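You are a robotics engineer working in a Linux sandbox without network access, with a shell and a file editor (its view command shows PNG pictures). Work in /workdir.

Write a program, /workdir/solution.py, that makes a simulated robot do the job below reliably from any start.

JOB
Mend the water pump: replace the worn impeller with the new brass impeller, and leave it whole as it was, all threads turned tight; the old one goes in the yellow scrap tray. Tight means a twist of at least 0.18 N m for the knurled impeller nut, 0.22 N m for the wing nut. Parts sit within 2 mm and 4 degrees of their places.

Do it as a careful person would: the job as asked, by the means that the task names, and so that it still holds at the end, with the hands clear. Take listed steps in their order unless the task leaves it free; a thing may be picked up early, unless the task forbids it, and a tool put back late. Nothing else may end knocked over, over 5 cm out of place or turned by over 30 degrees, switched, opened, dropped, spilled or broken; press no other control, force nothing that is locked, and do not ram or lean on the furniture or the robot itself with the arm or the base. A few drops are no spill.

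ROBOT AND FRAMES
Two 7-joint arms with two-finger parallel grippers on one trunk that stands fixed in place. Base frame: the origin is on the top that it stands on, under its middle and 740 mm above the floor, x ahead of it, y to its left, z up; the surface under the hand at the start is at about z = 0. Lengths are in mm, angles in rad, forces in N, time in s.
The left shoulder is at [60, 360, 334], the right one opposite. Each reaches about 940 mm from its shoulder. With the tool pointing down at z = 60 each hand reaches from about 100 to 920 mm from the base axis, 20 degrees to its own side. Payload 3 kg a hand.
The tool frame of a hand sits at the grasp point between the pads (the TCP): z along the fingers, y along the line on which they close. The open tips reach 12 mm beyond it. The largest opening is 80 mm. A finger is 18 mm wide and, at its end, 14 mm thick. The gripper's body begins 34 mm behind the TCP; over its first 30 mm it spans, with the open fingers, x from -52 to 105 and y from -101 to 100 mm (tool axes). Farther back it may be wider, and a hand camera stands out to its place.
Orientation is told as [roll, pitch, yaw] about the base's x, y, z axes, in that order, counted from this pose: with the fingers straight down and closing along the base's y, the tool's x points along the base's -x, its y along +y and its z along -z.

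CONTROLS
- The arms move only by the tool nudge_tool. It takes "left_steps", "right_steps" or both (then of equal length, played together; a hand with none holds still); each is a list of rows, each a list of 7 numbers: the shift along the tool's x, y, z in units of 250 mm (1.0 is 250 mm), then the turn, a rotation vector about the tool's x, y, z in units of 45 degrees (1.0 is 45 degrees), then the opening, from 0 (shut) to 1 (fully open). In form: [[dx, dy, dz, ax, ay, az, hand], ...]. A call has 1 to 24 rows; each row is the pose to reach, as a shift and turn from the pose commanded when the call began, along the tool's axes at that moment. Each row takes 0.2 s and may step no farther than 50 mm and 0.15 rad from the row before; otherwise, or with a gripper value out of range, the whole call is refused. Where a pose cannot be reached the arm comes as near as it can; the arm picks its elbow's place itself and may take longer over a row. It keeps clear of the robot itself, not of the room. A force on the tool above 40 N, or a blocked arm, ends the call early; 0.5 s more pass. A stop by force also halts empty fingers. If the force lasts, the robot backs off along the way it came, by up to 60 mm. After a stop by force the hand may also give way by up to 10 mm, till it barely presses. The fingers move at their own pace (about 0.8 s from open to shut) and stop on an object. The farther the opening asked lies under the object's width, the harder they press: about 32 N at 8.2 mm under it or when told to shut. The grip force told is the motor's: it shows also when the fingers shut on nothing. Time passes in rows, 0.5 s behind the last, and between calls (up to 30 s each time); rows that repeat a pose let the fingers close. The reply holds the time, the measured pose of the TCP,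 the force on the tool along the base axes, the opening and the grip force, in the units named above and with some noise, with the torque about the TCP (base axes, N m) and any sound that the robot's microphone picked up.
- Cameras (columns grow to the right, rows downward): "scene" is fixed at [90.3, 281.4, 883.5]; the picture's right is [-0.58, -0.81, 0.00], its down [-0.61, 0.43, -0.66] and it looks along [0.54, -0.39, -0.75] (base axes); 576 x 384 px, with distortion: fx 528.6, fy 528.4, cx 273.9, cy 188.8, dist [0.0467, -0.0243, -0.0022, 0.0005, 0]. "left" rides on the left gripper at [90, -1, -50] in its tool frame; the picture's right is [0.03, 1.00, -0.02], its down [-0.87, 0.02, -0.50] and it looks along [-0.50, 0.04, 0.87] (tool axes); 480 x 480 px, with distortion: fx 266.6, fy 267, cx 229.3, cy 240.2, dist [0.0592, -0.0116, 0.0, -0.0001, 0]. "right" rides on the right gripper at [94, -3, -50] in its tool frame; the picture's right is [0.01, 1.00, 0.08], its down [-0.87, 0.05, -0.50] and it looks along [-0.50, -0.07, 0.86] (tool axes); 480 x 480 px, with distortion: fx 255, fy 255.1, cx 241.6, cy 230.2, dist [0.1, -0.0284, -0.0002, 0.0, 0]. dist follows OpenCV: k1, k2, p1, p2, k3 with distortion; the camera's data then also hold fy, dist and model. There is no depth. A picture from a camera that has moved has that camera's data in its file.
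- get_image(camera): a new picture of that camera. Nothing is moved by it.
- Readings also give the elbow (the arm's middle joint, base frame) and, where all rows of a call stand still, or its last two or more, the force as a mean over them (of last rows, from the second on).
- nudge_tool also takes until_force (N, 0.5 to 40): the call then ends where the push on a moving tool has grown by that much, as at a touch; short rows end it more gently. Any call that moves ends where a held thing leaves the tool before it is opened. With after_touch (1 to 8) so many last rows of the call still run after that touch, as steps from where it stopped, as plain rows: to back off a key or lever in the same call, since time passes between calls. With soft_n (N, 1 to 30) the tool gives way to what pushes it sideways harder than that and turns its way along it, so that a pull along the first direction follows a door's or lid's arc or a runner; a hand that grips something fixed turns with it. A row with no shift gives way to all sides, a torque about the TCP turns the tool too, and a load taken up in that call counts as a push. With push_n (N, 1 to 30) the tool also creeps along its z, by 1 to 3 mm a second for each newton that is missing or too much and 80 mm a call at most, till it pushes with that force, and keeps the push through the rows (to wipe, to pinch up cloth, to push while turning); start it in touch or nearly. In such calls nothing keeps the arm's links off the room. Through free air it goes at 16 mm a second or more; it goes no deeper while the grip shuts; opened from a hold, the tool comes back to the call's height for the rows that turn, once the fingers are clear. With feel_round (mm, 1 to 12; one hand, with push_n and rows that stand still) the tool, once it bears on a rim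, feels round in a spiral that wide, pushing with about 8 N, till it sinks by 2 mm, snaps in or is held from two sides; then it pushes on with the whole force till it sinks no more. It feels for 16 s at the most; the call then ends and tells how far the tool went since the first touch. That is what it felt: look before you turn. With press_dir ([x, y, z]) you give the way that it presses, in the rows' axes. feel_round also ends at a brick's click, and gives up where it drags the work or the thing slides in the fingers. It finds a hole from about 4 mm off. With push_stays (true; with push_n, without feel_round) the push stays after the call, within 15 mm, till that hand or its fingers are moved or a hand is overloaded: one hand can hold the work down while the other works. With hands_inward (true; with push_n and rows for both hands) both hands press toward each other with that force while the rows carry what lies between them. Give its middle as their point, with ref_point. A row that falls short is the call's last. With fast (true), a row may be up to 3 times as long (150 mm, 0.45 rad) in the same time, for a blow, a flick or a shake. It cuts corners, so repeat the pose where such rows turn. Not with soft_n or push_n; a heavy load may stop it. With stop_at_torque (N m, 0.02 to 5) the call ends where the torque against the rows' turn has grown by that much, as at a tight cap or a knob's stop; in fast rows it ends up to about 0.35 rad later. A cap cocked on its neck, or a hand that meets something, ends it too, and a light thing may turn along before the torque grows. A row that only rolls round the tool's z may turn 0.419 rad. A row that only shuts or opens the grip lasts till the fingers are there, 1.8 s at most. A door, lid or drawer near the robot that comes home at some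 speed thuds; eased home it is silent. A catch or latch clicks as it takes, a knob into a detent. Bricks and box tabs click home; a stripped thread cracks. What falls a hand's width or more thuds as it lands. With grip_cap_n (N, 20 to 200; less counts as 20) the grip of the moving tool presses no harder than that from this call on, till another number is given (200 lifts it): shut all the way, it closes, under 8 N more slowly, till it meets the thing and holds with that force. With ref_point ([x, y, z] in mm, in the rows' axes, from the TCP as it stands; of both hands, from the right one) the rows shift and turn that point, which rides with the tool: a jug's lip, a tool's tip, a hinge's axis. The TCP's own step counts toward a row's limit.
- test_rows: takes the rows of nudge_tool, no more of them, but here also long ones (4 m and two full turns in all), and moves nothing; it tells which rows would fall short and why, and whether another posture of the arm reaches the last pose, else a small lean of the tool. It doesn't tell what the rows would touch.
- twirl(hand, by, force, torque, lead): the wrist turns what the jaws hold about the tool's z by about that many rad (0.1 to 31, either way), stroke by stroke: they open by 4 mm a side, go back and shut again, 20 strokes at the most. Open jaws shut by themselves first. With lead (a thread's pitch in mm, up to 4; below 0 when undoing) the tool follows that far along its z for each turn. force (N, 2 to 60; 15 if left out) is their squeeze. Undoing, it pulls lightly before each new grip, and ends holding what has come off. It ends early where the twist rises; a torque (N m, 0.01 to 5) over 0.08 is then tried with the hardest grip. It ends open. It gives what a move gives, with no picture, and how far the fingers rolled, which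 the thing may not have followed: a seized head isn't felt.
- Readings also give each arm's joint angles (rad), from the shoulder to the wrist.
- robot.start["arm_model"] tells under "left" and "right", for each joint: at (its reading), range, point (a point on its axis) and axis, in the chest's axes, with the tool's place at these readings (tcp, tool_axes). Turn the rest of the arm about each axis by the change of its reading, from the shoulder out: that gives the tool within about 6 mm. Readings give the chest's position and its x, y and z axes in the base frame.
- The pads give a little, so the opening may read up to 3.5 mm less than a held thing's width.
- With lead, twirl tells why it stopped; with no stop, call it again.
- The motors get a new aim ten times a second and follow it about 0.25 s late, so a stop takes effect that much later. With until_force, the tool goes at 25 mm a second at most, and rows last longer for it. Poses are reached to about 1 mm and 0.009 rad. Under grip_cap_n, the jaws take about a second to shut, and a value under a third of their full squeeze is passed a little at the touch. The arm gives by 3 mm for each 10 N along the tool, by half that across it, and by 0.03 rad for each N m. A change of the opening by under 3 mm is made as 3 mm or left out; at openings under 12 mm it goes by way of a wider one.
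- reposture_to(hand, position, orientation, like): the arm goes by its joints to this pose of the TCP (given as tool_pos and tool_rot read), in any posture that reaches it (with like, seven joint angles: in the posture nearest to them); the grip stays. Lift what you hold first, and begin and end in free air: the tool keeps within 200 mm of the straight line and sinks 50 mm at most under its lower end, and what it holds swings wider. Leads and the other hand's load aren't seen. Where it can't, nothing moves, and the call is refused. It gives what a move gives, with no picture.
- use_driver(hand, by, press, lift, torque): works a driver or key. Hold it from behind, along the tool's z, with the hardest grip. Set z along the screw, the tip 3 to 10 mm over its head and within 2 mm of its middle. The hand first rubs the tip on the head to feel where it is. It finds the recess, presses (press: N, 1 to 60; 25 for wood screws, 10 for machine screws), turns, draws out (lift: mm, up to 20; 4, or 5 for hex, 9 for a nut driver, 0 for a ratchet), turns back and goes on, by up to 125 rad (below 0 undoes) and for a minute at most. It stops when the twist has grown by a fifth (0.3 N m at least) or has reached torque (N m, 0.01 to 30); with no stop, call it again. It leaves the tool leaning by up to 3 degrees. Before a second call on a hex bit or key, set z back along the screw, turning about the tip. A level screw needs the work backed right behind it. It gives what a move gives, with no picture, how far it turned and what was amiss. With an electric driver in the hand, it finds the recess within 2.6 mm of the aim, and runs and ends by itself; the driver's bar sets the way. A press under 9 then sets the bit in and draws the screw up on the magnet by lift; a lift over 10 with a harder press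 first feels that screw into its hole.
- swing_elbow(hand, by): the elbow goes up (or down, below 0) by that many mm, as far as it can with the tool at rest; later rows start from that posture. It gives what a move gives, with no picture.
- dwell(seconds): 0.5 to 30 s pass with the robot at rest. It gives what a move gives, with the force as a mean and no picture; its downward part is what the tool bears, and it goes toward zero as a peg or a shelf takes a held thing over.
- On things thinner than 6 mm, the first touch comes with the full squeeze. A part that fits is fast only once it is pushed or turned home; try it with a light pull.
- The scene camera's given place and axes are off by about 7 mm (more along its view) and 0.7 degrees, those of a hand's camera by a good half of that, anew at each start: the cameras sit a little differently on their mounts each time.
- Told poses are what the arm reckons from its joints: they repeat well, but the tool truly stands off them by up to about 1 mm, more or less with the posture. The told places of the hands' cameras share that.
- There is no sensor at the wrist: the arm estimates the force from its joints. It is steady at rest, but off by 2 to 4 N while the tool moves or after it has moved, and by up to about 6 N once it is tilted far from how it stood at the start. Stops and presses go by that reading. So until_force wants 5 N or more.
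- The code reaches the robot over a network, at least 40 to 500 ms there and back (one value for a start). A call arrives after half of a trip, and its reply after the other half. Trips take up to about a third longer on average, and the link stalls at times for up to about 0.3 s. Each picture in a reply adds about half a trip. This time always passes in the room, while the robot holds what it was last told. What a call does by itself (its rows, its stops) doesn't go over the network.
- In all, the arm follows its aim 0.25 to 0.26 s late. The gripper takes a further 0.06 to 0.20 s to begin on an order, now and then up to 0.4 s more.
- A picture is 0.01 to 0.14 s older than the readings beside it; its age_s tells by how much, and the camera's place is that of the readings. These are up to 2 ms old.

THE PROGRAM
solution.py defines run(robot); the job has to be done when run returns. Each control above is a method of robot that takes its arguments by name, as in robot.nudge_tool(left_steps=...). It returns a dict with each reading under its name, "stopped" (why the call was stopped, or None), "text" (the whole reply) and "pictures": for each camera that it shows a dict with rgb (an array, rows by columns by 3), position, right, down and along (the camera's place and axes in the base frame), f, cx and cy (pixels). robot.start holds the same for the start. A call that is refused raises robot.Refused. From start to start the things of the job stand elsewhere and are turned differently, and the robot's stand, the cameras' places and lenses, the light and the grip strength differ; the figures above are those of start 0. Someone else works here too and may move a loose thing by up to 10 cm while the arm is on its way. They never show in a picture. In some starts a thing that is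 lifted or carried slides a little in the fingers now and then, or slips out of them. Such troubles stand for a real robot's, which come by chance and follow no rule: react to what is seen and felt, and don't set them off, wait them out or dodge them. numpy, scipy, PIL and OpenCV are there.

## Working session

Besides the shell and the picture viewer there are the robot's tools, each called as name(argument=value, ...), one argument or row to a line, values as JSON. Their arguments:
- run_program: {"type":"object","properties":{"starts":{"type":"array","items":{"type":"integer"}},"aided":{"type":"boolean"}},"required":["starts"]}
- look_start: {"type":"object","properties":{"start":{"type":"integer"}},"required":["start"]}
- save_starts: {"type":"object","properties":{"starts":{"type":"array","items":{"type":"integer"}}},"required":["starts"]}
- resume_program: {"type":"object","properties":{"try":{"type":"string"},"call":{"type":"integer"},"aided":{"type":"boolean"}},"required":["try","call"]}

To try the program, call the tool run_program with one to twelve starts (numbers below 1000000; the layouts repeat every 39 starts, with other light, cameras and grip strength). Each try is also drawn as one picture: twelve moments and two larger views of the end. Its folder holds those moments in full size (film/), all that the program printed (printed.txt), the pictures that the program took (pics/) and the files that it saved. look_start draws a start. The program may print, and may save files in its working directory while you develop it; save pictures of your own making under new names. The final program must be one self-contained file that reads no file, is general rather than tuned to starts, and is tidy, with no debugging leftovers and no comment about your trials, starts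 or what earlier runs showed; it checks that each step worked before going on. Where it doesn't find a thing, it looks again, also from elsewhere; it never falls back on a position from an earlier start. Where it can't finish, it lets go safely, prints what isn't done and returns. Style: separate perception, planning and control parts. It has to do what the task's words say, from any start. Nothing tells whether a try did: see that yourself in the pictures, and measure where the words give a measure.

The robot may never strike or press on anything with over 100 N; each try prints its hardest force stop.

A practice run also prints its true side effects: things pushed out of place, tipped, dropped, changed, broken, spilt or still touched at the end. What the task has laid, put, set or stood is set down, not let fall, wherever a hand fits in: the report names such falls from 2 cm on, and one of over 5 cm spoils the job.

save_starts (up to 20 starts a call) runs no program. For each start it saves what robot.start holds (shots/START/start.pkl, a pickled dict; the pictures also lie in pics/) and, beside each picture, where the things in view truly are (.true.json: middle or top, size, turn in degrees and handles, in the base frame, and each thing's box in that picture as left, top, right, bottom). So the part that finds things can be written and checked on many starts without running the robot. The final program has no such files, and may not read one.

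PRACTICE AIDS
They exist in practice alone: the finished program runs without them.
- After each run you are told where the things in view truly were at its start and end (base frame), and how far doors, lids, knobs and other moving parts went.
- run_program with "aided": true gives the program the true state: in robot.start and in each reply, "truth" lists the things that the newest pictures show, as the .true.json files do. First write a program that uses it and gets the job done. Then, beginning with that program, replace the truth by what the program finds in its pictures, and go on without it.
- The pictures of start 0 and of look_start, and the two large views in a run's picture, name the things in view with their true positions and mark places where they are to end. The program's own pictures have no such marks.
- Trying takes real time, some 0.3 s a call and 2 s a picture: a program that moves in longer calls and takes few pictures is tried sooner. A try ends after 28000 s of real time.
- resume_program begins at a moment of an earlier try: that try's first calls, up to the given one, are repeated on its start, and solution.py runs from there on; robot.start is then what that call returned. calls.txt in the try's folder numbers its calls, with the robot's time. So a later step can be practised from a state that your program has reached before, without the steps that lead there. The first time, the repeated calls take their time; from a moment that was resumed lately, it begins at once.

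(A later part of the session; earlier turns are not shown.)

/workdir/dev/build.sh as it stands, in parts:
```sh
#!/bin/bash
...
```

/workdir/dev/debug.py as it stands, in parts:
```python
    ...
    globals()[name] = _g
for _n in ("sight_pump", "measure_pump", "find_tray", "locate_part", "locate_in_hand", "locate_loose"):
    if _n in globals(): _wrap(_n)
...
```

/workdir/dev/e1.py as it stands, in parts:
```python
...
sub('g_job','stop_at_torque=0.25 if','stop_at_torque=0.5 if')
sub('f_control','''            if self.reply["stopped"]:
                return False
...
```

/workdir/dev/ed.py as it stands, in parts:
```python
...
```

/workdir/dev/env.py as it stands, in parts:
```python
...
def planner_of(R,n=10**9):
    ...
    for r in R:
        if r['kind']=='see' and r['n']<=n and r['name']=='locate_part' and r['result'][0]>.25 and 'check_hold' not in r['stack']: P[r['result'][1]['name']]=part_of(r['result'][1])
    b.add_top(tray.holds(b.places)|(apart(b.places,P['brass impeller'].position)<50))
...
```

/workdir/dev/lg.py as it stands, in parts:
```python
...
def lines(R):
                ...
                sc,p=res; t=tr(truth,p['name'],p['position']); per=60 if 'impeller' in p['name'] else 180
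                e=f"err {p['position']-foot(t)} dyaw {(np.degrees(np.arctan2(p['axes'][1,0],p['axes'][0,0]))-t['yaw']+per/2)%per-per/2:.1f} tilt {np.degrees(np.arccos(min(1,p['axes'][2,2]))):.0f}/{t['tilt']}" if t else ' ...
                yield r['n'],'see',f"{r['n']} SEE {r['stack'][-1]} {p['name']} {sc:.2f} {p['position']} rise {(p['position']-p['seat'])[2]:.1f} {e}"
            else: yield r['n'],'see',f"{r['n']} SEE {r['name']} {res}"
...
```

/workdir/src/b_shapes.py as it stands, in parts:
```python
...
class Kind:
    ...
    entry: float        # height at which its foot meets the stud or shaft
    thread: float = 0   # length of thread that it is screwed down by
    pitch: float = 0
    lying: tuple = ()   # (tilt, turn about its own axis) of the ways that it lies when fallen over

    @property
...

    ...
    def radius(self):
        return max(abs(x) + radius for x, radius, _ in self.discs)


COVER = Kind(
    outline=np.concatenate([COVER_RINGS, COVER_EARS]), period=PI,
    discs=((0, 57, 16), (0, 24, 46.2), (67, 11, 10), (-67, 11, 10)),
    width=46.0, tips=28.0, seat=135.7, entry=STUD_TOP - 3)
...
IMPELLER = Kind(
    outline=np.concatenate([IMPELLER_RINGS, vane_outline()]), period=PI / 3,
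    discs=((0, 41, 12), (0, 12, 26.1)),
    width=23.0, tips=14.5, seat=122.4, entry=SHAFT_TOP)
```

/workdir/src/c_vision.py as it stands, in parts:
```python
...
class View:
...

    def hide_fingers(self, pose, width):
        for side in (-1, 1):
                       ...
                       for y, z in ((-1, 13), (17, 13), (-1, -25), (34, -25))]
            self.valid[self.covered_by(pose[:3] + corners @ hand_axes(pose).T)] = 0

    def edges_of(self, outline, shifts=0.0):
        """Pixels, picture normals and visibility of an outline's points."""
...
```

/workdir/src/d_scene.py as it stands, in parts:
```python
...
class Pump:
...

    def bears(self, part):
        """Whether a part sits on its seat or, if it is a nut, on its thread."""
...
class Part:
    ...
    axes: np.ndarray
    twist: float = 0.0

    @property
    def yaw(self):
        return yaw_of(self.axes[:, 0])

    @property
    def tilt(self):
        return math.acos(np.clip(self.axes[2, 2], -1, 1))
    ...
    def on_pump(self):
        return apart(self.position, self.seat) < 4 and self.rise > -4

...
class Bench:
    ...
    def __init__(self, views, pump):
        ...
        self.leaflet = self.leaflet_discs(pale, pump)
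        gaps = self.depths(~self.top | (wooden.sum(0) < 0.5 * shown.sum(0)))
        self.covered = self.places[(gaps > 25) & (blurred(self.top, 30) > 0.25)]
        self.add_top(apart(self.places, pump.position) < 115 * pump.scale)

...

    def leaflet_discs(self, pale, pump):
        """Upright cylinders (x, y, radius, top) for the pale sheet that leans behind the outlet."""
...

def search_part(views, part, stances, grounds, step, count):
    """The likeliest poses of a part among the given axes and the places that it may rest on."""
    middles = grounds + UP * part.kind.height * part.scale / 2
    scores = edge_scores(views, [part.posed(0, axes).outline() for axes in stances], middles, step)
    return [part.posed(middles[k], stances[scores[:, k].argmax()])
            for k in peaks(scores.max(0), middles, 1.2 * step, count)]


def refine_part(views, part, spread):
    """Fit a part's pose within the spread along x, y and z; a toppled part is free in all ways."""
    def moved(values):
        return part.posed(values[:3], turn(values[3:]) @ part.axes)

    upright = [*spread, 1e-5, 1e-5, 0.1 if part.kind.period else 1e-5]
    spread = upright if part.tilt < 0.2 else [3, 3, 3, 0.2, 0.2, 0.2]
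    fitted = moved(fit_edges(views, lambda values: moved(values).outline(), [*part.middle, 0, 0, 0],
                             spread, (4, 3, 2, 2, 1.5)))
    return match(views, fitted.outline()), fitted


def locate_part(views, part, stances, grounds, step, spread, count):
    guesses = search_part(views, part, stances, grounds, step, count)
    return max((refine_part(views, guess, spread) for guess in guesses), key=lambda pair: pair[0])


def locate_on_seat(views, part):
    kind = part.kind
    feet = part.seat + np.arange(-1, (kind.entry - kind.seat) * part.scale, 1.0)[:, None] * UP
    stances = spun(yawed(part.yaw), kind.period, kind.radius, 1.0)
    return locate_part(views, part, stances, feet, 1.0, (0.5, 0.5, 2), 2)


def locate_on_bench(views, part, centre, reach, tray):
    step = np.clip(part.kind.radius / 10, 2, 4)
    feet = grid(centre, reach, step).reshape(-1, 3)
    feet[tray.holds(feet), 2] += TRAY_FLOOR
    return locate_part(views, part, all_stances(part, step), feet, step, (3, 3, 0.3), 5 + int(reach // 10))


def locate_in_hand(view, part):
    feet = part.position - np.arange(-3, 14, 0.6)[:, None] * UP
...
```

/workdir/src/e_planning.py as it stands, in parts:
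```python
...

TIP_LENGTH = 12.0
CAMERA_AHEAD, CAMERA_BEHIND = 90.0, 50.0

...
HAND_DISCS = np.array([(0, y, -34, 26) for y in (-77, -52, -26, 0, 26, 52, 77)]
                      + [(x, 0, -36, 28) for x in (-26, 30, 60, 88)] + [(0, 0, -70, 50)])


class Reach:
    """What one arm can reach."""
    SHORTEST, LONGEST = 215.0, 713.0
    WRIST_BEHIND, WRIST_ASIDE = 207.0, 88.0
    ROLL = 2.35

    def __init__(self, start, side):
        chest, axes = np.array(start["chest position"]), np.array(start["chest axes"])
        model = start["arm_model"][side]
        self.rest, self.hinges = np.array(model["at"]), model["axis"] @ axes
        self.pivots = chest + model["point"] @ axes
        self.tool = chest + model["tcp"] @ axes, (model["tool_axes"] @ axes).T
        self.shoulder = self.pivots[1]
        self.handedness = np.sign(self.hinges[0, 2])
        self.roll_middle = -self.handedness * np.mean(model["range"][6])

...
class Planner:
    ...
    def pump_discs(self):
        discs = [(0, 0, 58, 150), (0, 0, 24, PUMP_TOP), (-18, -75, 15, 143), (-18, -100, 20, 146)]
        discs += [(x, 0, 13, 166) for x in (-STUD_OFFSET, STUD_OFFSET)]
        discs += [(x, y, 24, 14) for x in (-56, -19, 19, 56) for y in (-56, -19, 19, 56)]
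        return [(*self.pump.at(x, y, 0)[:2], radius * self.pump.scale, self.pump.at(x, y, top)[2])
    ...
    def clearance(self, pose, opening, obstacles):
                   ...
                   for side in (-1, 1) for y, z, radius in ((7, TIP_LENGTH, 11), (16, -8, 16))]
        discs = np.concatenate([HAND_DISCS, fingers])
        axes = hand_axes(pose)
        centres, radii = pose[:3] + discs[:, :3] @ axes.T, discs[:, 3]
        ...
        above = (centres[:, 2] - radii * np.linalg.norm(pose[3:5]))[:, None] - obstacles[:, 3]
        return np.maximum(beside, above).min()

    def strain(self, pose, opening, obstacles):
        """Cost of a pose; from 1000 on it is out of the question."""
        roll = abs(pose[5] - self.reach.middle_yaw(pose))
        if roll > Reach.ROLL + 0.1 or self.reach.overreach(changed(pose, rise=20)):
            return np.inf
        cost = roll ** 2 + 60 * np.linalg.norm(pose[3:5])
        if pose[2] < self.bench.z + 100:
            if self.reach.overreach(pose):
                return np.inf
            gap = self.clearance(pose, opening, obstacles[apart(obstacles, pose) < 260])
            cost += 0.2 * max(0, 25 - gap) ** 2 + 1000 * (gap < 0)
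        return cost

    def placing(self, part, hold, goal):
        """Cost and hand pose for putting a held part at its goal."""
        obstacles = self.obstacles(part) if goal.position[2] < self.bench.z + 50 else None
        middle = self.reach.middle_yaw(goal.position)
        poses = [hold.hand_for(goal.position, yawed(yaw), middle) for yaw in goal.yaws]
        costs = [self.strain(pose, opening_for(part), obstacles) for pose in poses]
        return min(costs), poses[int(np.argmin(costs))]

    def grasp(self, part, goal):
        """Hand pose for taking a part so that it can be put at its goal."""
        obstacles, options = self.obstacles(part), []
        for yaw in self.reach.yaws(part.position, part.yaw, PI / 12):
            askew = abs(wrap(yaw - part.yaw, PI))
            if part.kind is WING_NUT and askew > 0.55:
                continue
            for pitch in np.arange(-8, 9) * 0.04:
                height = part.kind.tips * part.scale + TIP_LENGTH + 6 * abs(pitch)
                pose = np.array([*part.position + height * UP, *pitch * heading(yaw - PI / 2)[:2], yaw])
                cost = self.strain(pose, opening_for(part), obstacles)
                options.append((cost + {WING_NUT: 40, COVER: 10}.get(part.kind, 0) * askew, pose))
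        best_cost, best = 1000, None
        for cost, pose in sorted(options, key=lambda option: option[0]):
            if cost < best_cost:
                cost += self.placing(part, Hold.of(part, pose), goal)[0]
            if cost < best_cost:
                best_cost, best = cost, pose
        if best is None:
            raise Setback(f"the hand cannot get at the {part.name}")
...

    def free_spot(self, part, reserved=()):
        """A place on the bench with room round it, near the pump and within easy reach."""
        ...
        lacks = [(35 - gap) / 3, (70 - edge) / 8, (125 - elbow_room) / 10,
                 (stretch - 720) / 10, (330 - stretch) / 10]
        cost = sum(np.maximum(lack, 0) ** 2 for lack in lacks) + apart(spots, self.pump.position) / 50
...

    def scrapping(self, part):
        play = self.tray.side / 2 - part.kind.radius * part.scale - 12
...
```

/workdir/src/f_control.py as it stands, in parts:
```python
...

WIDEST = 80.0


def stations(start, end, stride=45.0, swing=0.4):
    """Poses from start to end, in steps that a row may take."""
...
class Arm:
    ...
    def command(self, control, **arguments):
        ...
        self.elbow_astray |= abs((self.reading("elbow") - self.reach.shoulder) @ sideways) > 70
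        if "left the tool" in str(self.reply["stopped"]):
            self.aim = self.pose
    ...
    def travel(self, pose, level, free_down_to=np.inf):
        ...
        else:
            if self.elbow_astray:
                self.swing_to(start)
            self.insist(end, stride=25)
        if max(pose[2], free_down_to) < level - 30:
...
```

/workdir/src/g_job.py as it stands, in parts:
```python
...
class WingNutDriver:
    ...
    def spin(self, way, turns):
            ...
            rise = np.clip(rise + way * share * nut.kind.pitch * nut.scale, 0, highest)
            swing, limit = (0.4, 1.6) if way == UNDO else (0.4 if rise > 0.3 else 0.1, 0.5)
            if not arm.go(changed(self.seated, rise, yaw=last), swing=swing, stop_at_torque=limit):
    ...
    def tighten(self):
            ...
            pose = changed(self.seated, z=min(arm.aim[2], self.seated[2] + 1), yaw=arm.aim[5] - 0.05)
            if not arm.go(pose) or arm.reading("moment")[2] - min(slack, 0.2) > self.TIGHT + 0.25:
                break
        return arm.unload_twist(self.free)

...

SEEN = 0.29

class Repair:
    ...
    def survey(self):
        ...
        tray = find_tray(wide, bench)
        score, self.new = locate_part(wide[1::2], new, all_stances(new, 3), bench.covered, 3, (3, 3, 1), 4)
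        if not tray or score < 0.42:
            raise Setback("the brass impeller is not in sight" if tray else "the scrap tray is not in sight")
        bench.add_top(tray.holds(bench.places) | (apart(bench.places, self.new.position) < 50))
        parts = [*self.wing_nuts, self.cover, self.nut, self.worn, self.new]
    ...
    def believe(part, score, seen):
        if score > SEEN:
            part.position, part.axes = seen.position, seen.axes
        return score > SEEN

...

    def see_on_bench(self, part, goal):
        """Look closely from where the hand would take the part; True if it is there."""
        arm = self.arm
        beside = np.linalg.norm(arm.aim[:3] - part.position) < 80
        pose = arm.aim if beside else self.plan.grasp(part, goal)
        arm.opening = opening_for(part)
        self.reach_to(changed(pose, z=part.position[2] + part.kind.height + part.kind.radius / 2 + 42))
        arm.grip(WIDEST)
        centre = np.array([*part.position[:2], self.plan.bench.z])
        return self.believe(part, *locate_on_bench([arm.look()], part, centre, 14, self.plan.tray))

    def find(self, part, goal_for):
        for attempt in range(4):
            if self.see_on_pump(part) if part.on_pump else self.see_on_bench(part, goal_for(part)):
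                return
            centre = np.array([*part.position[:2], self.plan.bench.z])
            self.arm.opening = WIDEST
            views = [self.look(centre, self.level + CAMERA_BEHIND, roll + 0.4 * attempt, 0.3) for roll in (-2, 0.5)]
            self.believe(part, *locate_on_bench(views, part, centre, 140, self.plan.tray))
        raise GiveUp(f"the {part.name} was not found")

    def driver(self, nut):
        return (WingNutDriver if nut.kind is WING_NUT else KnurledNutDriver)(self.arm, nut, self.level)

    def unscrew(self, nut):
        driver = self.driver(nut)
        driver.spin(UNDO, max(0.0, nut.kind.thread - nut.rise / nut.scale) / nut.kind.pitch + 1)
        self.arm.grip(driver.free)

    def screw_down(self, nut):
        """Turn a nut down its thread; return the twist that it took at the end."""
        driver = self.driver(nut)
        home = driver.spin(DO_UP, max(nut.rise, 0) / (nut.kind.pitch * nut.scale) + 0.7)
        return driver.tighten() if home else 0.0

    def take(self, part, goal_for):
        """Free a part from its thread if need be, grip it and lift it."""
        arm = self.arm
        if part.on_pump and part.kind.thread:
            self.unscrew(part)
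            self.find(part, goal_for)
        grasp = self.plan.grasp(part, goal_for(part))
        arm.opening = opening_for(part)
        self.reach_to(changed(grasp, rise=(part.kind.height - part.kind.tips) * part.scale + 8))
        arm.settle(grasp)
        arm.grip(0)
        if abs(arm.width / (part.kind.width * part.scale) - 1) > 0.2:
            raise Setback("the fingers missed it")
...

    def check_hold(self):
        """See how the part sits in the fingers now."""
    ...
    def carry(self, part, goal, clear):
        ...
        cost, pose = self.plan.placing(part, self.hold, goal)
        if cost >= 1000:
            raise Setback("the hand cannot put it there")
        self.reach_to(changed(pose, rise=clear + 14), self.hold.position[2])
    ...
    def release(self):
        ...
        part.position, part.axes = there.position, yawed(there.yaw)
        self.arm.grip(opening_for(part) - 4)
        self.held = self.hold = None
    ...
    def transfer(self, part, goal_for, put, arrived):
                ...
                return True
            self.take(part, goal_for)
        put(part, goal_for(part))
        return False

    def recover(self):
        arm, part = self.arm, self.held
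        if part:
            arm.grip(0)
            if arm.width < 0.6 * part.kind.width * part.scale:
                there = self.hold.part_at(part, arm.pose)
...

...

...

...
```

```bash
cd /workdir/dev; python3 - <<'EOF'
from ed import *
# shapes
sub('b_shapes','''    thread: float = 0   # length''','''    lying: tuple        # (tilt, turn about its own axis) of the ways that it lies when fallen over
    rings: object = None    # the round edges of a large part
    thread: float = 0   # length''')
sub('b_shapes','''    lying: tuple = ()   # (tilt, turn about its own axis) of the ways that it lies when fallen over
''','')
sub('b_shapes','''COVER_EARS]), period=PI,
''','''COVER_EARS]), rings=COVER_RINGS,
    period=PI, lying=((0.25, 0), (0.25, PI / 2)),
''')
sub('b_shapes','''vane_outline()]), period=PI / 3,
''','''vane_outline()]), rings=IMPELLER_RINGS,
    period=PI / 3, lying=((0.3, 0), (0.3, 0.35), (0.3, 0.7)),
''')
sub('b_shapes','''        return max(abs(x) + radius for x, radius, _ in self.discs)
''','''        return max(abs(x) + radius for x, radius, _ in self.discs)

    @property
    def search_step(self):
        return min(max(self.radius / 10, 2), 4)
''')
# vision
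sub('c_vision','''            self.valid[self.covered_by(pose[:3] + corners @ hand_axes(pose).T)] = 0
''','''            self.hide(pose[:3] + corners @ hand_axes(pose).T)
''')
sub('c_vision','''    def hide_fingers''','''    def hide(self, corners):
        self.valid[self.covered_by(corners)] = 0

    def hide_fingers''')
sub('c_vision','''    def edges_of''','''    def clutter(self, points):
        """How thickly edges of all directions lie round the points."""
        crossing = blurred(np.linalg.norm(self.grain, axis=2), 7) - np.linalg.norm(blurred(self.grain, 7), axis=2)
        return nearest(crossing, self.project(points))

    def edges_of''')
# scene
sub('d_scene','''    def bears(self''','''    def body(self):
        return np.array([self.at(*(radius * heading(k * PI / 6) + z * UP)) for k in range(12)
                         for radius, z in ((48, 10), (60, 112), (60, 148), (24, PUMP_TOP))])

    def bears(self''')
sub('d_scene','''    twist: float = 0.0
''','''    twist: float = 0.0
    lost: bool = False
''')
sub('d_scene','''    @property
    def middle''','''    @property
    def toppled(self):
        return self.tilt * self.kind.radius > 4

    @property
    def middle''')
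sub('d_scene',"< 4 and self.rise > -4","< 4 and self.rise > -4 and not self.toppled")
between('d_scene','def search_part',None,'''def search_part(views, part, stances, grounds, step, count):
    """The likeliest poses of a part among the given axes and the places that it may rest on."""
    middles = grounds + UP * part.kind.height * part.scale / 2
    scores = edge_scores(views, [part.posed(0, axes).outline() for axes in stances], middles, step)
    return [part.posed(middles[k], stances[scores[:, k].argmax()])
            for k in peaks(scores.max(0), middles, 1.2 * step, count)]


def refine_part(views, part, spread):
    """Score and pose of a part, fitted within the spread of its x, y, z and tilt."""
    def moved(values):
        return part.posed(values[:3], part.axes @ turn(values[3:]))

    spread = np.array([*spread, spread[3], 0.1 * bool(part.kind.period)]) + 1e-5
    fitted = moved(fit_edges(views, lambda values: moved(values).outline(), [*part.middle, 0, 0, 0],
                             spread, (4, 3, 2, 2, 1.5)))
    return match(views, fitted.outline()), fitted


def best_first(sightings):
    return sorted(sightings, key=lambda sighting: -sighting[0])


def locate_part(views, part, stances, grounds, step, spread, count):
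    guesses = search_part(views, part, stances, grounds, step, count)
    return best_first(refine_part(views, guess, spread) for guess in guesses)[0]


def locate_on_seat(views, part):
    kind = part.kind
    feet = part.seat + np.arange(-1, (kind.entry - kind.seat) * part.scale, 1.0)[:, None] * UP
    stances = spun(yawed(part.yaw), kind.period, kind.radius, 1.0)
    return locate_part(views, part, stances, feet, 1.0, (0.5, 0.5, 2, 0), 2)


def locate_standing(views, part, centre, tray):
    """A part that stands on the bench or in the tray, near a place on the bench."""
    kind = part.kind
    feet = grid(centre, 14, kind.search_step).reshape(-1, 3)
    feet[tray.holds(feet), 2] += TRAY_FLOOR
    stances = spun(yawed(part.yaw), kind.period, kind.radius, kind.search_step)
    return locate_part(views, part, stances, feet, kind.search_step, (3, 3, 0.3, 0), 5)


def locate_lying(views, part, centre, heights):
    """A part that lies in any way near a place, at about one of the heights over it."""
    step = max(3, part.kind.search_step)
    grounds = np.concatenate([grid(centre + z * UP, 12, step).reshape(-1, 3) for z in heights])
    return locate_part(views, part, all_stances(part, step), grounds, step, (3, 3, 3, 0.2), 3 * len(heights))


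def locate_in_hand(view, part):
    feet = part.position - np.arange(-3, 14, 0.6)[:, None] * UP
    stances = spun(part.axes, 1.1 if part.kind is WING_NUT else 0, part.kind.radius, 0.6)
    return locate_part([view], part, stances, feet, 0.6, (1, 0.5, 2, 0), 3)


def likely_places(views, part, places, count):
    """Those of the places where the pictures show a large part's rings or a small part's clutter."""
    middles = places + UP * part.kind.height * part.scale / 2
    shown = np.array([view.shows(middles) for view in views])
    if part.kind.rings is None:
        scores = np.where(shown, [view.clutter(middles) for view in views], np.inf).min(0)
    else:
        scores = edge_scores(views, [placed(part.kind.rings, 0, np.eye(3), part.scale)], places, 5)[0]
    return places[peaks(np.where(shown.sum(0) > 1, scores, -np.inf), places, 20, count)]
''')
sub('d_scene','''        gaps = self.depths(~self.top | (wooden.sum(0) < 0.5 * shown.sum(0)))
        self.covered = self.places[(gaps > 25) & (blurred(self.top, 30) > 0.25)]
''','')
sub('d_scene','''    def leaflet_discs''','''    def round_about(self, centre, reach):
        """Places near a centre that are on the known top or may belong to it."""
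        places = grid((*centre[:2], self.z), reach, 4).reshape(-1, 3)
        return places[(self.read(blurred(self.top, 20), places) > 0.15) | (apart(places, centre) < 80)]

    def leaflet_discs''')
# planning
sub('e_planning','''                      + [(x, 0, -36, 28) for x in (-26, 30, 60, 88)] + [(0, 0, -70, 50)])
''','''                      + [(x, 0, -36, 28) for x in (-26, 30, 60, 88)]
                      + [(0, 0, z, 52) for z in (-70, -120, -170)])

# How far the hand can tip about its closing line, low over the bench; above 0 the camera sinks.
PITCHES = np.arange(-0.7, 0.36, 0.05)


def pitched_pose(tips, yaw, pitch):
    """Hand pose that is straight over a point and has its finger tips as high as that."""
    height = TIP_LENGTH * math.cos(pitch) + FINGER_WIDTH / 2 * abs(math.sin(pitch))
    return np.array([*tips + height * UP, *pitch * heading(yaw - PI / 2)[:2], yaw])


def cheapest(options):
    """The first of (cost, ...) options by cost, without its cost; None if none is possible."""
    cost, *choice = min(options, key=lambda option: option[0])
    return choice if cost < IMPOSSIBLE else None
''')
sub('e_planning','TIP_LENGTH = 12.0\n','IMPOSSIBLE = 1000.0\nTIP_LENGTH, FINGER_WIDTH, WIDEST = 12.0, 18.0, 80.0\n')
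sub('f_control','WIDEST = 80.0\n\n\n','')
sub('e_planning','''        discs = [(0, 0, 58, 150), (0, 0, 24, PUMP_TOP), (-18, -75, 15, 143), (-18, -100, 20, 146)]
        discs += [(x, 0, 13, 166) for x in (-STUD_OFFSET, STUD_OFFSET)]
''','''        discs = [(0, 0, 58, COVER.seat), (0, 0, 4, SHAFT_TOP), (-18, -75, 15, 143), (-18, -100, 20, 146)]
        discs += [(x, 0, *size) for x in (-STUD_OFFSET, STUD_OFFSET) for size in ((13, COVER.seat), (4, STUD_TOP))]
''')
between('e_planning','    def strain','    def free_spot','''    def strain(self, pose, opening, obstacles):
        """Cost of a pose, from the wrist's roll, the lean and the nearness of any obstacles."""
        roll = abs(pose[5] - self.reach.middle_yaw(pose))
        if roll > Reach.ROLL + 0.1 or any(self.reach.overreach(changed(pose, rise)) for rise in (0, 20)):
            return np.inf
        gap = np.inf if obstacles is None else self.clearance(pose, opening, obstacles)
        return roll ** 2 + 60 * np.linalg.norm(pose[3:5]) + 0.2 * max(0, 25 - gap) ** 2 + IMPOSSIBLE * (gap < 0)

    def placing(self, part, hold, goal):
        """Cost and hand pose for putting a held part at its goal."""
        obstacles = self.obstacles(part) if apart(goal.position, part.seat) else None
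        middle = self.reach.middle_yaw(goal.position)
        poses = [hold.hand_for(goal.position, yawed(yaw), middle) for yaw in goal.yaws]
        costs = [self.strain(pose, opening_for(part), obstacles) for pose in poses]
        return min(costs), poses[int(np.argmin(costs))]

    def grasp(self, part, goal):
        """Hand pose for taking a standing part so that it can be put at its goal, or None."""
        obstacles, options = None if part.on_pump else self.obstacles(part), []
        for yaw in self.reach.yaws(part.position, part.yaw, PI / 12):
            askew = abs(wrap(yaw - part.yaw, PI))
            if part.toppled or part.kind is WING_NUT and askew > 0.55:
                continue
            for pitch in np.arange(-8, 9) * 0.04:
                pose = pitched_pose(part.position + part.kind.tips * part.scale * UP, yaw, pitch)
                cost = self.strain(pose, opening_for(part), obstacles)
                options.append((cost + {WING_NUT: 40, COVER: 10}.get(part.kind, 0) * askew, pose))
        best_cost, best = IMPOSSIBLE, None
        for cost, pose in sorted(options, key=lambda option: option[0]):
            if cost < best_cost:
                cost += self.placing(part, Hold.of(part, pose), goal)[0]
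            if cost < best_cost:
                best_cost, best = cost, pose
        return best

    def rough_grasp(self, part):
        """Hand pose and opening for taking a part however it lies, so as to set it more upright."""
        points, obstacles, options = part.outline()[:, 0], self.obstacles(part), []
        handle = points[part.kind.outline[:, 0, 2] > part.kind.tips - 4]
        obstacles = obstacles[obstacles[:, 3] > part.middle[2] + 5]
        for yaw in self.reach.yaws(part.position, 0, PI / 24):
            closing = heading(yaw + PI / 2)
            ends = np.array([handle[handle @ way > (handle @ way).max() - 1.5].mean(0) for way in (closing, -closing)])
            width = np.ptp(handle @ closing)
            askew = np.linalg.norm(np.cross(ends[0] - ends[1], closing)) / width
            tips = np.array([*ends.mean(0)[:2], max(points[:, 2].min() + 1, ends[:, 2].min() - 12)])
            for pitch in PITCHES[::3]:
                pose = pitched_pose(tips, yaw, pitch)
                upright = (turn(np.outer(pitch - PITCHES, closing)) @ part.axes[:, 2])[:, 2].max()
                cost = 60 * askew + 150 * math.acos(min(upright, 1)) + self.strain(pose, width + 13, obstacles)
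                options.append((cost, pose, width + 13))
        return cheapest(options, f"the hand cannot get at the {part.name}")

    def righting(self, part, hold):
        """Hand pose for putting a held part on a free spot, as upright as the hand can."""
        spot, obstacles, options = self.free_spot(part), self.obstacles(part), []
        for yaw in self.reach.yaws(spot, 0, PI / 12):
            for pitch in PITCHES:
                pose = pitched_pose(spot, yaw, pitch)
                there = hold.part_at(part, pose)
                pose[2] += max(0, spot[2] - there.outline()[:, 0, 2].min())
                askew = abs(wrap(there.yaw - self.pump.yaw, PI)) * (part.kind is COVER)
                options.append((150 * there.tilt + 30 * askew + self.strain(pose, 55, obstacles), pose))
        return cheapest(options, f"the hand cannot put the {part.name} down")[0]

    def lookout(self, part, roll, level):
        """The lowest pose, clear of everything, from which the camera sees the whole of a part."""
        yaw, obstacles = self.reach.middle_yaw(part.middle) + roll, self.obstacles(part)
        for height in np.arange(105 + part.kind.radius, 400, 15):
            pose = self.reach.viewpoint(part.middle, height, yaw, math.atan2(CAMERA_AHEAD - 15, height))
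            if pose[2] > level or self.clearance(pose, WIDEST, obstacles) > 20:
                break
        return pose

    def search_centres(self, start):
        """Places on the bench to search from, nearest to the start first, all clear of the walls."""
        spots = grid((*start[:2], self.bench.z), 700, 20).reshape(-1, 3)
        tall = self.bench.leaflet[self.bench.leaflet[:, 3] > self.bench.z + 150]
        spots = spots[(self.bench.room(spots) > 30) & (np.abs(apart(spots, self.reach.shoulder) - 550) < 230)]
        spots = spots[(apart(spots[:, None], tall).min(1, initial=np.inf) > 170)
                      & ((spots - self.pump.position) @ heading(self.pump.yaw + PI / 2) > -130)]
        return spots[peaks(-apart(spots, start), spots, 170, 7)]

    def hiding_places(self, part, centre):
        """Places on the bench round a centre, and on top of the pump, where a part may have landed."""
        bench = self.bench.round_about(centre, 230)
        others = np.array([disc for other in self.parts if other is not part and not other.on_pump
                           for disc in self.part_discs(other)] + [(*self.pump.position[:2], 50, 0)])
        closed = any(other.kind is COVER and other.on_pump and other is not part for other in self.parts)
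        height, radius = (151, 78) if closed else (131, 42) if part.kind.thread else (140, 60)
        top = grid(self.pump.at(0, 0, height), radius * part.scale, 4).reshape(-1, 3)
        return (bench[(apart(bench[:, None], others) > others[:, 2]).all(1)],
                top[apart(top, self.pump.position) < radius * part.scale])

''')
sub('e_planning','''def cheapest(options):
    """The first of (cost, ...) options by cost, without its cost; None if none is possible."""
    cost, *choice = min(options, key=lambda option: option[0])
    return choice if cost < IMPOSSIBLE else None
''','''def cheapest(options, complaint):
    """The best of options that each begin with their cost."""
    cost, *choice = min(options, key=lambda option: option[0])
    if cost >= IMPOSSIBLE:
        raise Setback(complaint)
    return choice
''')
sub('e_planning','''        discs = np.concatenate([HAND_DISCS, fingers])
''','''        discs, obstacles = np.concatenate([HAND_DISCS, fingers]), obstacles[apart(obstacles, pose) < 300]
''')
sub('e_planning',"return np.maximum(beside, above).min()","return np.maximum(beside, above).min(initial=np.inf)")
sub('e_planning','''    def scrapping(self''','''    def rests(self, part):
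        return not part.toppled and part.position[2] < self.bench.z + TRAY_FLOOR + 3

    def scrapping(self''')
sub('e_planning',"(330 - stretch) / 10]","(380 - stretch) / 15]")
# control
sub('f_control','''        if "left the tool" in str(self.reply["stopped"]):''','''        if not self.opening and "left the tool" in str(self.reply["stopped"]):''')
sub('f_control','''            if self.elbow_astray:
                self.swing_to(start)
''','''            yaw = end[5] + wrap(self.reach.bearing(start) - self.reach.bearing(end))
            if self.elbow_astray or abs(yaw - start[5]) > 0.2:
                self.swing_to(changed(start, yaw=yaw))
''')
# job
sub('g_job',"(0.4 if rise > 0.3 else 0.1, 0.5)","(0.4 if rise > 0.3 else 0.06, 0.5)")
sub('g_job','''            if not arm.go(pose) or arm.reading("moment")[2] - min(slack, 0.2) > self.TIGHT + 0.25:
''','''            arm.go(pose)
            if arm.reading("moment")[2] - min(slack, 0.2) > self.TIGHT + 0.2:
''')
sub('g_job','''        score, self.new = locate_part(wide[1::2], new, all_stances(new, 3), bench.covered, 3, (3, 3, 1), 4)
        if not tray or score < 0.42:
            raise Setback("the brass impeller is not in sight" if tray else "the scrap tray is not in sight")
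''','''        if not tray:
            raise Setback("the scrap tray is not in sight")
        places = likely_places(wide, new, bench.round_about(pump.position, 500), 6)
        score, self.new = best_first(locate_standing(wide, new, place, tray) for place in places)[0]
        if score < FOUND:
            raise Setback("the brass impeller is not in sight")
''')
sub('g_job','SEEN = 0.29','SEEN, FOUND = 0.29, 0.4')
sub('g_job','''            part.position, part.axes = seen.position, seen.axes
''','''            part.position, part.axes, part.lost = seen.position, seen.axes, False
''')
between('g_job','    def see_on_bench','    def driver','''    def see_on_bench(self, part, goal):
        """Look closely from where the hand would take the part; True if it stands there."""
        arm = self.arm
        beside = np.linalg.norm(arm.aim[:3] - part.position) < 80
        pose = arm.aim if beside else self.plan.grasp(part, goal)
        if pose is None:
            return self.inspect(part, part)
        arm.opening = opening_for(part)
        self.reach_to(changed(pose, z=part.position[2] + part.kind.height + part.kind.radius / 2 + 42))
        arm.grip(WIDEST)
        centre = np.array([*part.position[:2], self.plan.bench.z])
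        return self.believe(part, *locate_standing([arm.look()], part, centre, self.plan.tray))

    def inspect(self, part, guess):
        """Look at a guessed place from three sides; True if the part stands or lies there."""
        plan, views = self.plan, []
        self.arm.opening = WIDEST
        for roll in (2.1, 0, -2.1):
            self.reach_to(plan.lookout(replace(guess), roll, self.level))
            views.append(self.arm.look())
        ground = guess.middle - UP * part.kind.height * part.scale / 2
        if ground[2] > plan.bench.z + 60:
            standing = locate_on_seat(views, part)
        else:
            for view in views:
                view.hide(plan.pump.body())
            standing = locate_standing(views, part, np.array([*ground[:2], plan.bench.z]), plan.tray)
        lying = locate_lying(views, part, ground, (-4, 0, 4))
        score, seen = standing if standing[0] > lying[0] - 0.06 else lying
        return score > FOUND and self.believe(part, score, seen)

    def hunt(self, part):
        """Search the bench and the top of the pump, outward from where the part last was."""
        plan, ruled_out = self.plan, []
        for centre in plan.search_centres(part.position):
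            self.arm.opening = WIDEST
            height = self.level + CAMERA_BEHIND + 30 - centre[2]
            views = [self.look(centre, height, roll, 0.35) for roll in np.linspace(-2.2, 2.2, 4)]
            bench, top = plan.hiding_places(part, centre)
            count = 10 if part.kind.thread else 4
            guesses = [locate_lying(views, part, place, (-6, 0, 6)) for place in likely_places(views, part, top, count)]
            for view in views:
                view.hide(plan.pump.body())
            guesses += [locate_lying(views, part, place, (0,)) for place in likely_places(views, part, bench, count)]
            for score, guess in best_first(guesses)[:4]:
                if score > SEEN and all(apart(guess.middle, place) > 15 for place in ruled_out):
                    if self.inspect(part, guess):
                        return
                    ruled_out.append(guess.middle)
        raise GiveUp(f"the {part.name} was not found")

    def find(self, part, goal_for):
        if part.lost or not (self.see_on_pump(part) if part.on_pump else self.see_on_bench(part, goal_for(part))):
            part.lost = True
            self.hunt(part)

''')
between('g_job','    def take(self','    def check_hold','''    def seize(self, part, width):
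        """Shut the fingers on a part and lift it a little."""
        arm, grasp = self.arm, self.arm.aim
        arm.grip(0)
        if abs(arm.width / width - 1) > 0.2:
            part.lost = not part.on_pump
            raise Setback(f"the fingers missed the {part.name}")
        self.held, self.hold = part, Hold.of(part, arm.pose)
        if not arm.go(changed(grasp, rise=8), stride=1.6, until_force=14):
            arm.go(grasp)
            self.held = self.hold = None
            raise Setback(f"the {part.name} does not come away")

    def take(self, part, grasp):
        arm = self.arm
        arm.opening = opening_for(part)
        self.reach_to(changed(grasp, rise=(part.kind.height - part.kind.tips) * part.scale + 8))
        arm.settle(grasp)
        self.seize(part, part.kind.width * part.scale)
        self.hold.position[1] = 0
        if part.on_pump:
            arm.insist(changed(grasp, rise=20 if part.kind.thread else 48), stride=5, until_force=14)

    def bring_out(self, part):
        """Take a part that has toppled or lies awkwardly, and put it down in the open."""
        arm = self.arm
        grasp, width = self.plan.rough_grasp(part)
        arm.opening = width + 13
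        self.reach_to(changed(grasp, rise=30))
        arm.go(grasp, stride=3, until_force=8)
        arm.go(changed(grasp, z=max(grasp[2], arm.pose[2]) + 0.7))
        part.lost = True
        self.seize(part, width)
        self.put_aside()

    def put_aside(self):
        pose = self.plan.righting(self.held, self.hold)
        self.reach_to(changed(pose, rise=15), self.held.kind.height)
        self.arm.lower(pose)
        self.release()

''')
sub('e_planning',"options.append((cost, pose, width + 13))","options.append((cost, pose, width))")
sub('e_planning',"Hand pose and opening for taking","Hand pose and width for taking")
sub('g_job','if cost >= 1000:\n            raise Setback("the hand cannot put it there")','if cost >= IMPOSSIBLE:\n            self.put_aside()\n            raise Setback(f"the {part.name} needs another grip")')
sub('g_job',"self.arm.grip(opening_for(part) - 4)","self.arm.grip(self.arm.width + 12)")
sub('g_job','''            self.take(part, goal_for)
        put(''','''            if part.on_pump and part.kind.thread:
                self.unscrew(part)
                self.find(part, goal_for)
            grasp = self.plan.grasp(part, goal_for(part))
            if grasp is None:
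                self.bring_out(part)
                return False
            self.take(part, grasp)
        put(''')
between('g_job','    def recover','    def scrap(','''    def recover(self):
        """Find out whether the hand still holds its part, and get it clear."""
        arm, part = self.arm, self.held
        if part:
            arm.grip(0)
            if arm.width < 0.6 * part.kind.width * part.scale:
                there = self.hold.part_at(part, arm.pose)
                part.position, part.axes, part.lost = there.position, yawed(there.yaw), True
                self.held = self.hold = None
        if not self.held:
            arm.grip(max(arm.opening, arm.width + 12))
        arm.go(arm.reach.leaned(changed(arm.aim, z=max(arm.aim[2], self.level))), stride=15)
        if self.held and self.held.lost:
            self.put_aside()

    def park(self, part):
        plan = self.plan
        return self.transfer(part, plan.parking, self.set_down,
                             lambda part: plan.rests(part) and not plan.tray.holds(part.position))

''')
sub('g_job',"put_in_tray, lambda part: plan.tray.holds(part.position))","put_in_tray,\n                             lambda part: plan.rests(part) and plan.tray.holds(part.position))")
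sub('g_job',"self.reach_to(plan.lookout(replace(guess), roll, self.level))","self.reach_to(plan.lookout(part, guess.middle, roll, self.level))")
between('e_planning','    def lookout','    def search_centres','''    def lookout(self, part, place, roll, level):
        """The lowest pose, clear of everything, from which the camera sees a part at a place."""
        yaw, obstacles = self.reach.middle_yaw(place) + roll, self.obstacles(part)
        for height in np.arange(105 + part.kind.radius, 400, 15):
            pose = self.reach.viewpoint(place, height, yaw, math.atan2(CAMERA_AHEAD - 15, height))
            if pose[2] > level or self.clearance(pose, WIDEST, obstacles) > 20:
                break
        return pose

''')
EOF
cat > x_drop.py <<'EOF'

def _exp(self):
    rng=np.random.default_rng(int(abs(self.robot.start['left_tool_pos'][0])*10)+int(self.robot.start['pictures']['left']['f']*100))
    done=set(); carry=Repair.carry
    def dropping(self,part,goal,clear):
        if part.name in done: return carry(self,part,goal,clear)
        done.add(part.name); arm=self.arm
        share=rng.choice([rng.uniform(0,.15),rng.uniform(.1,.5),rng.uniform(.6,1)]) if part.kind.thread else rng.choice([rng.uniform(0,.1),rng.uniform(.6,1)])
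        p=changed(arm.aim,z=self.level+max(0,self.hold.position[2]-25)); p[:2]+=share*(goal.position[:2]-p[:2])
        if share>.6 and part.kind.thread: p[3:5]=rng.normal(size=2)*.3
        arm.travel(arm.reach.leaned(p),p[2])
        arm.grip(arm.width+8); _print(part.name[:6],'drop at %.2f'%share)
        raise Setback('dropped')
    Repair.carry=dropping
    self.pursue(self.survey,tries=3)
    for part in (*self.wing_nuts,self.cover,self.nut):
        try: self.pursue(self.park,part,tries=8); _print('  ok')
        except GiveUp as e:
            print('  FAIL',e); self.recover()
            if part is self.cover: return
    self.pursue(self.scrap,self.worn,tries=8)
    self.look(self.plan.pump.position,420,0)
Repair.run=_exp
EOF
sed -i 's/"locate_part", "locate_in_hand", "locate_loose"/"locate_on_seat", "locate_in_hand", "locate_standing", "locate_lying"/' debug.py
sed -i "s/r\['name'\]=='locate_part' and/r['name'].startswith('locate') and r['stack'][-1]!='hunt' and/" env.py
python3 - <<'EOF'
s=open('/workdir/dev/lg.py').read()
s=s.replace("""e=f"err {p['position']-foot(t)} dyaw""","""h={'cover':46.2,'worn impeller':26.1,'brass impeller':26.1}.get(p['name'],20)*p['scale']/2
                e=f"err {p['position']+p['axes'][:,2]*h-t['centre']} dyaw""").replace("SEE {r['stack'][-1]} {p","SEE {r['stack'][-1]} {r['name'][7:]} {p")
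open('/workdir/dev/lg.py','w').write(s)
EOF
./build.sh dev/x_drop.py
cat > t_q.py <<'EOF'
from env import *
for d in ['027_start7','027_start21','027_start33','025_start3','027_start29']:
    R=records(d); pump,m=pump_of(R); V=survey_views(R); t0=time.time(); b=Bench(V,pump); tray=find_tray(V[:6],b)
    def part(name, kind, x=0.0):
        seat = pump.at(x, 0, kind.seat)
        return Part(name, kind, pump.scale, seat, seat, yawed(pump.yaw))
    new=part('brass impeller',IMPELLER); t1=time.time()
    places=likely_places(V[:6],new,b.round_about(pump.position,500),6)
    S=[locate_standing(V[:6],new,p,tray) for p in places]; new=best_first(S)[0][1]
    print(d,np.array([s for s,_ in S]),new.position,'%.0f %.0f'%(t1-t0,time.time()-t1))
    b.add_top(tray.holds(b.places)|(apart(b.places,new.position)<50))
    plan=Planner(Reach(start_of(R),V[0].rec['side']),pump,b,tray,[new]); t1=time.time()
    print(' grasp',plan.grasp(new,plan.seating(new)),'%.1f'%(time.time()-t1)); g,w=plan.rough_grasp(new); print(' rough',g,w,plan.righting(new,Hold.of(new,g)),'%.1f'%(time.time()-t1))
    print(plan.search_centres(pump.position)[:,:2].round().tolist())
EOF
python3 t_q.py
```

```text
1758 solution.py
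027_start7 [0.69 0.16 0.13 0.15 0.09 0.11] [473.44 115.85  -7.91] 1 3
 grasp [473.44 115.85  20.31  -0.    -0.    -1.47] 0.0
 rough [473.44 115.85  21.49  -0.05   0.    -1.57] 25.3059756618577 [524.65 112.55  21.67  -0.05  -0.01  -1.31] 0.4
[[715.0, 53.0], [555.0, -7.0], [655.0, 213.0], [815.0, 273.0], [495.0, 153.0], [415.0, -107.0], [355.0, 53.0]]
027_start21 [0.64 0.13 0.13 0.1  0.09 0.15] [647.17 -46.11  -1.76] 1 3
 grasp [647.17 -46.11  25.67   0.    -0.     0.83] 0.1
 rough [647.17 -46.11  26.24   0.04  -0.03   0.92] 24.362099056745137 [567.37 -58.57  26.12   0.05  -0.01   1.31] 0.7
[[677.0, -149.0], [497.0, -149.0], [437.0, 11.0], [317.0, -129.0]]
027_start33 [0.63 0.12 0.12 0.12 0.13 0.09] [ 555.68 -107.73   -8.16] 1 3
 grasp [ 555.68 -107.73   18.6    -0.     -0.     -0.87] 0.1
 rough [ 555.68 -107.73   18.64   -0.04   -0.04   -0.79] 23.080511972389843 [ 494.61 -114.16   18.57    0.05   -0.01    1.31] 0.5
[[625.0, -244.0], [465.0, -184.0], [785.0, -184.0], [625.0, -64.0], [365.0, -44.0]]
025_start3 [0.66 0.11 0.12 0.1  0.1  0.1 ] [769.11  87.78  -8.55] 1 3
 grasp [769.11  87.78  20.62   0.14  -0.24   0.52] 0.0
 rough [769.11  87.78  21.49  -0.27  -0.65   2.75] 23.723192560423115 [558.73  29.03  21.48  -0.7    0.     1.57] 0.6
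[[719.0, -11.0], [539.0, -51.0], [439.0, 89.0], [419.0, -191.0], [319.0, -51.0]]
027_start29 [0.67 0.13 0.11 0.1  0.11 0.1 ] [ 344.75 -106.89   -0.65] 1 3
 grasp [ 344.75 -106.89   27.85    0.     -0.      1.56] 0.1
 rough [ 344.75 -106.89   29.26    0.05    0.01    1.83] 25.787254541019365 [ 498.07 -123.8    29.27    0.05   -0.01    1.31] 0.5
[[648.0, -254.0], [488.0, -194.0], [708.0, -94.0], [408.0, -34.0], [248.0, -94.0]]
```

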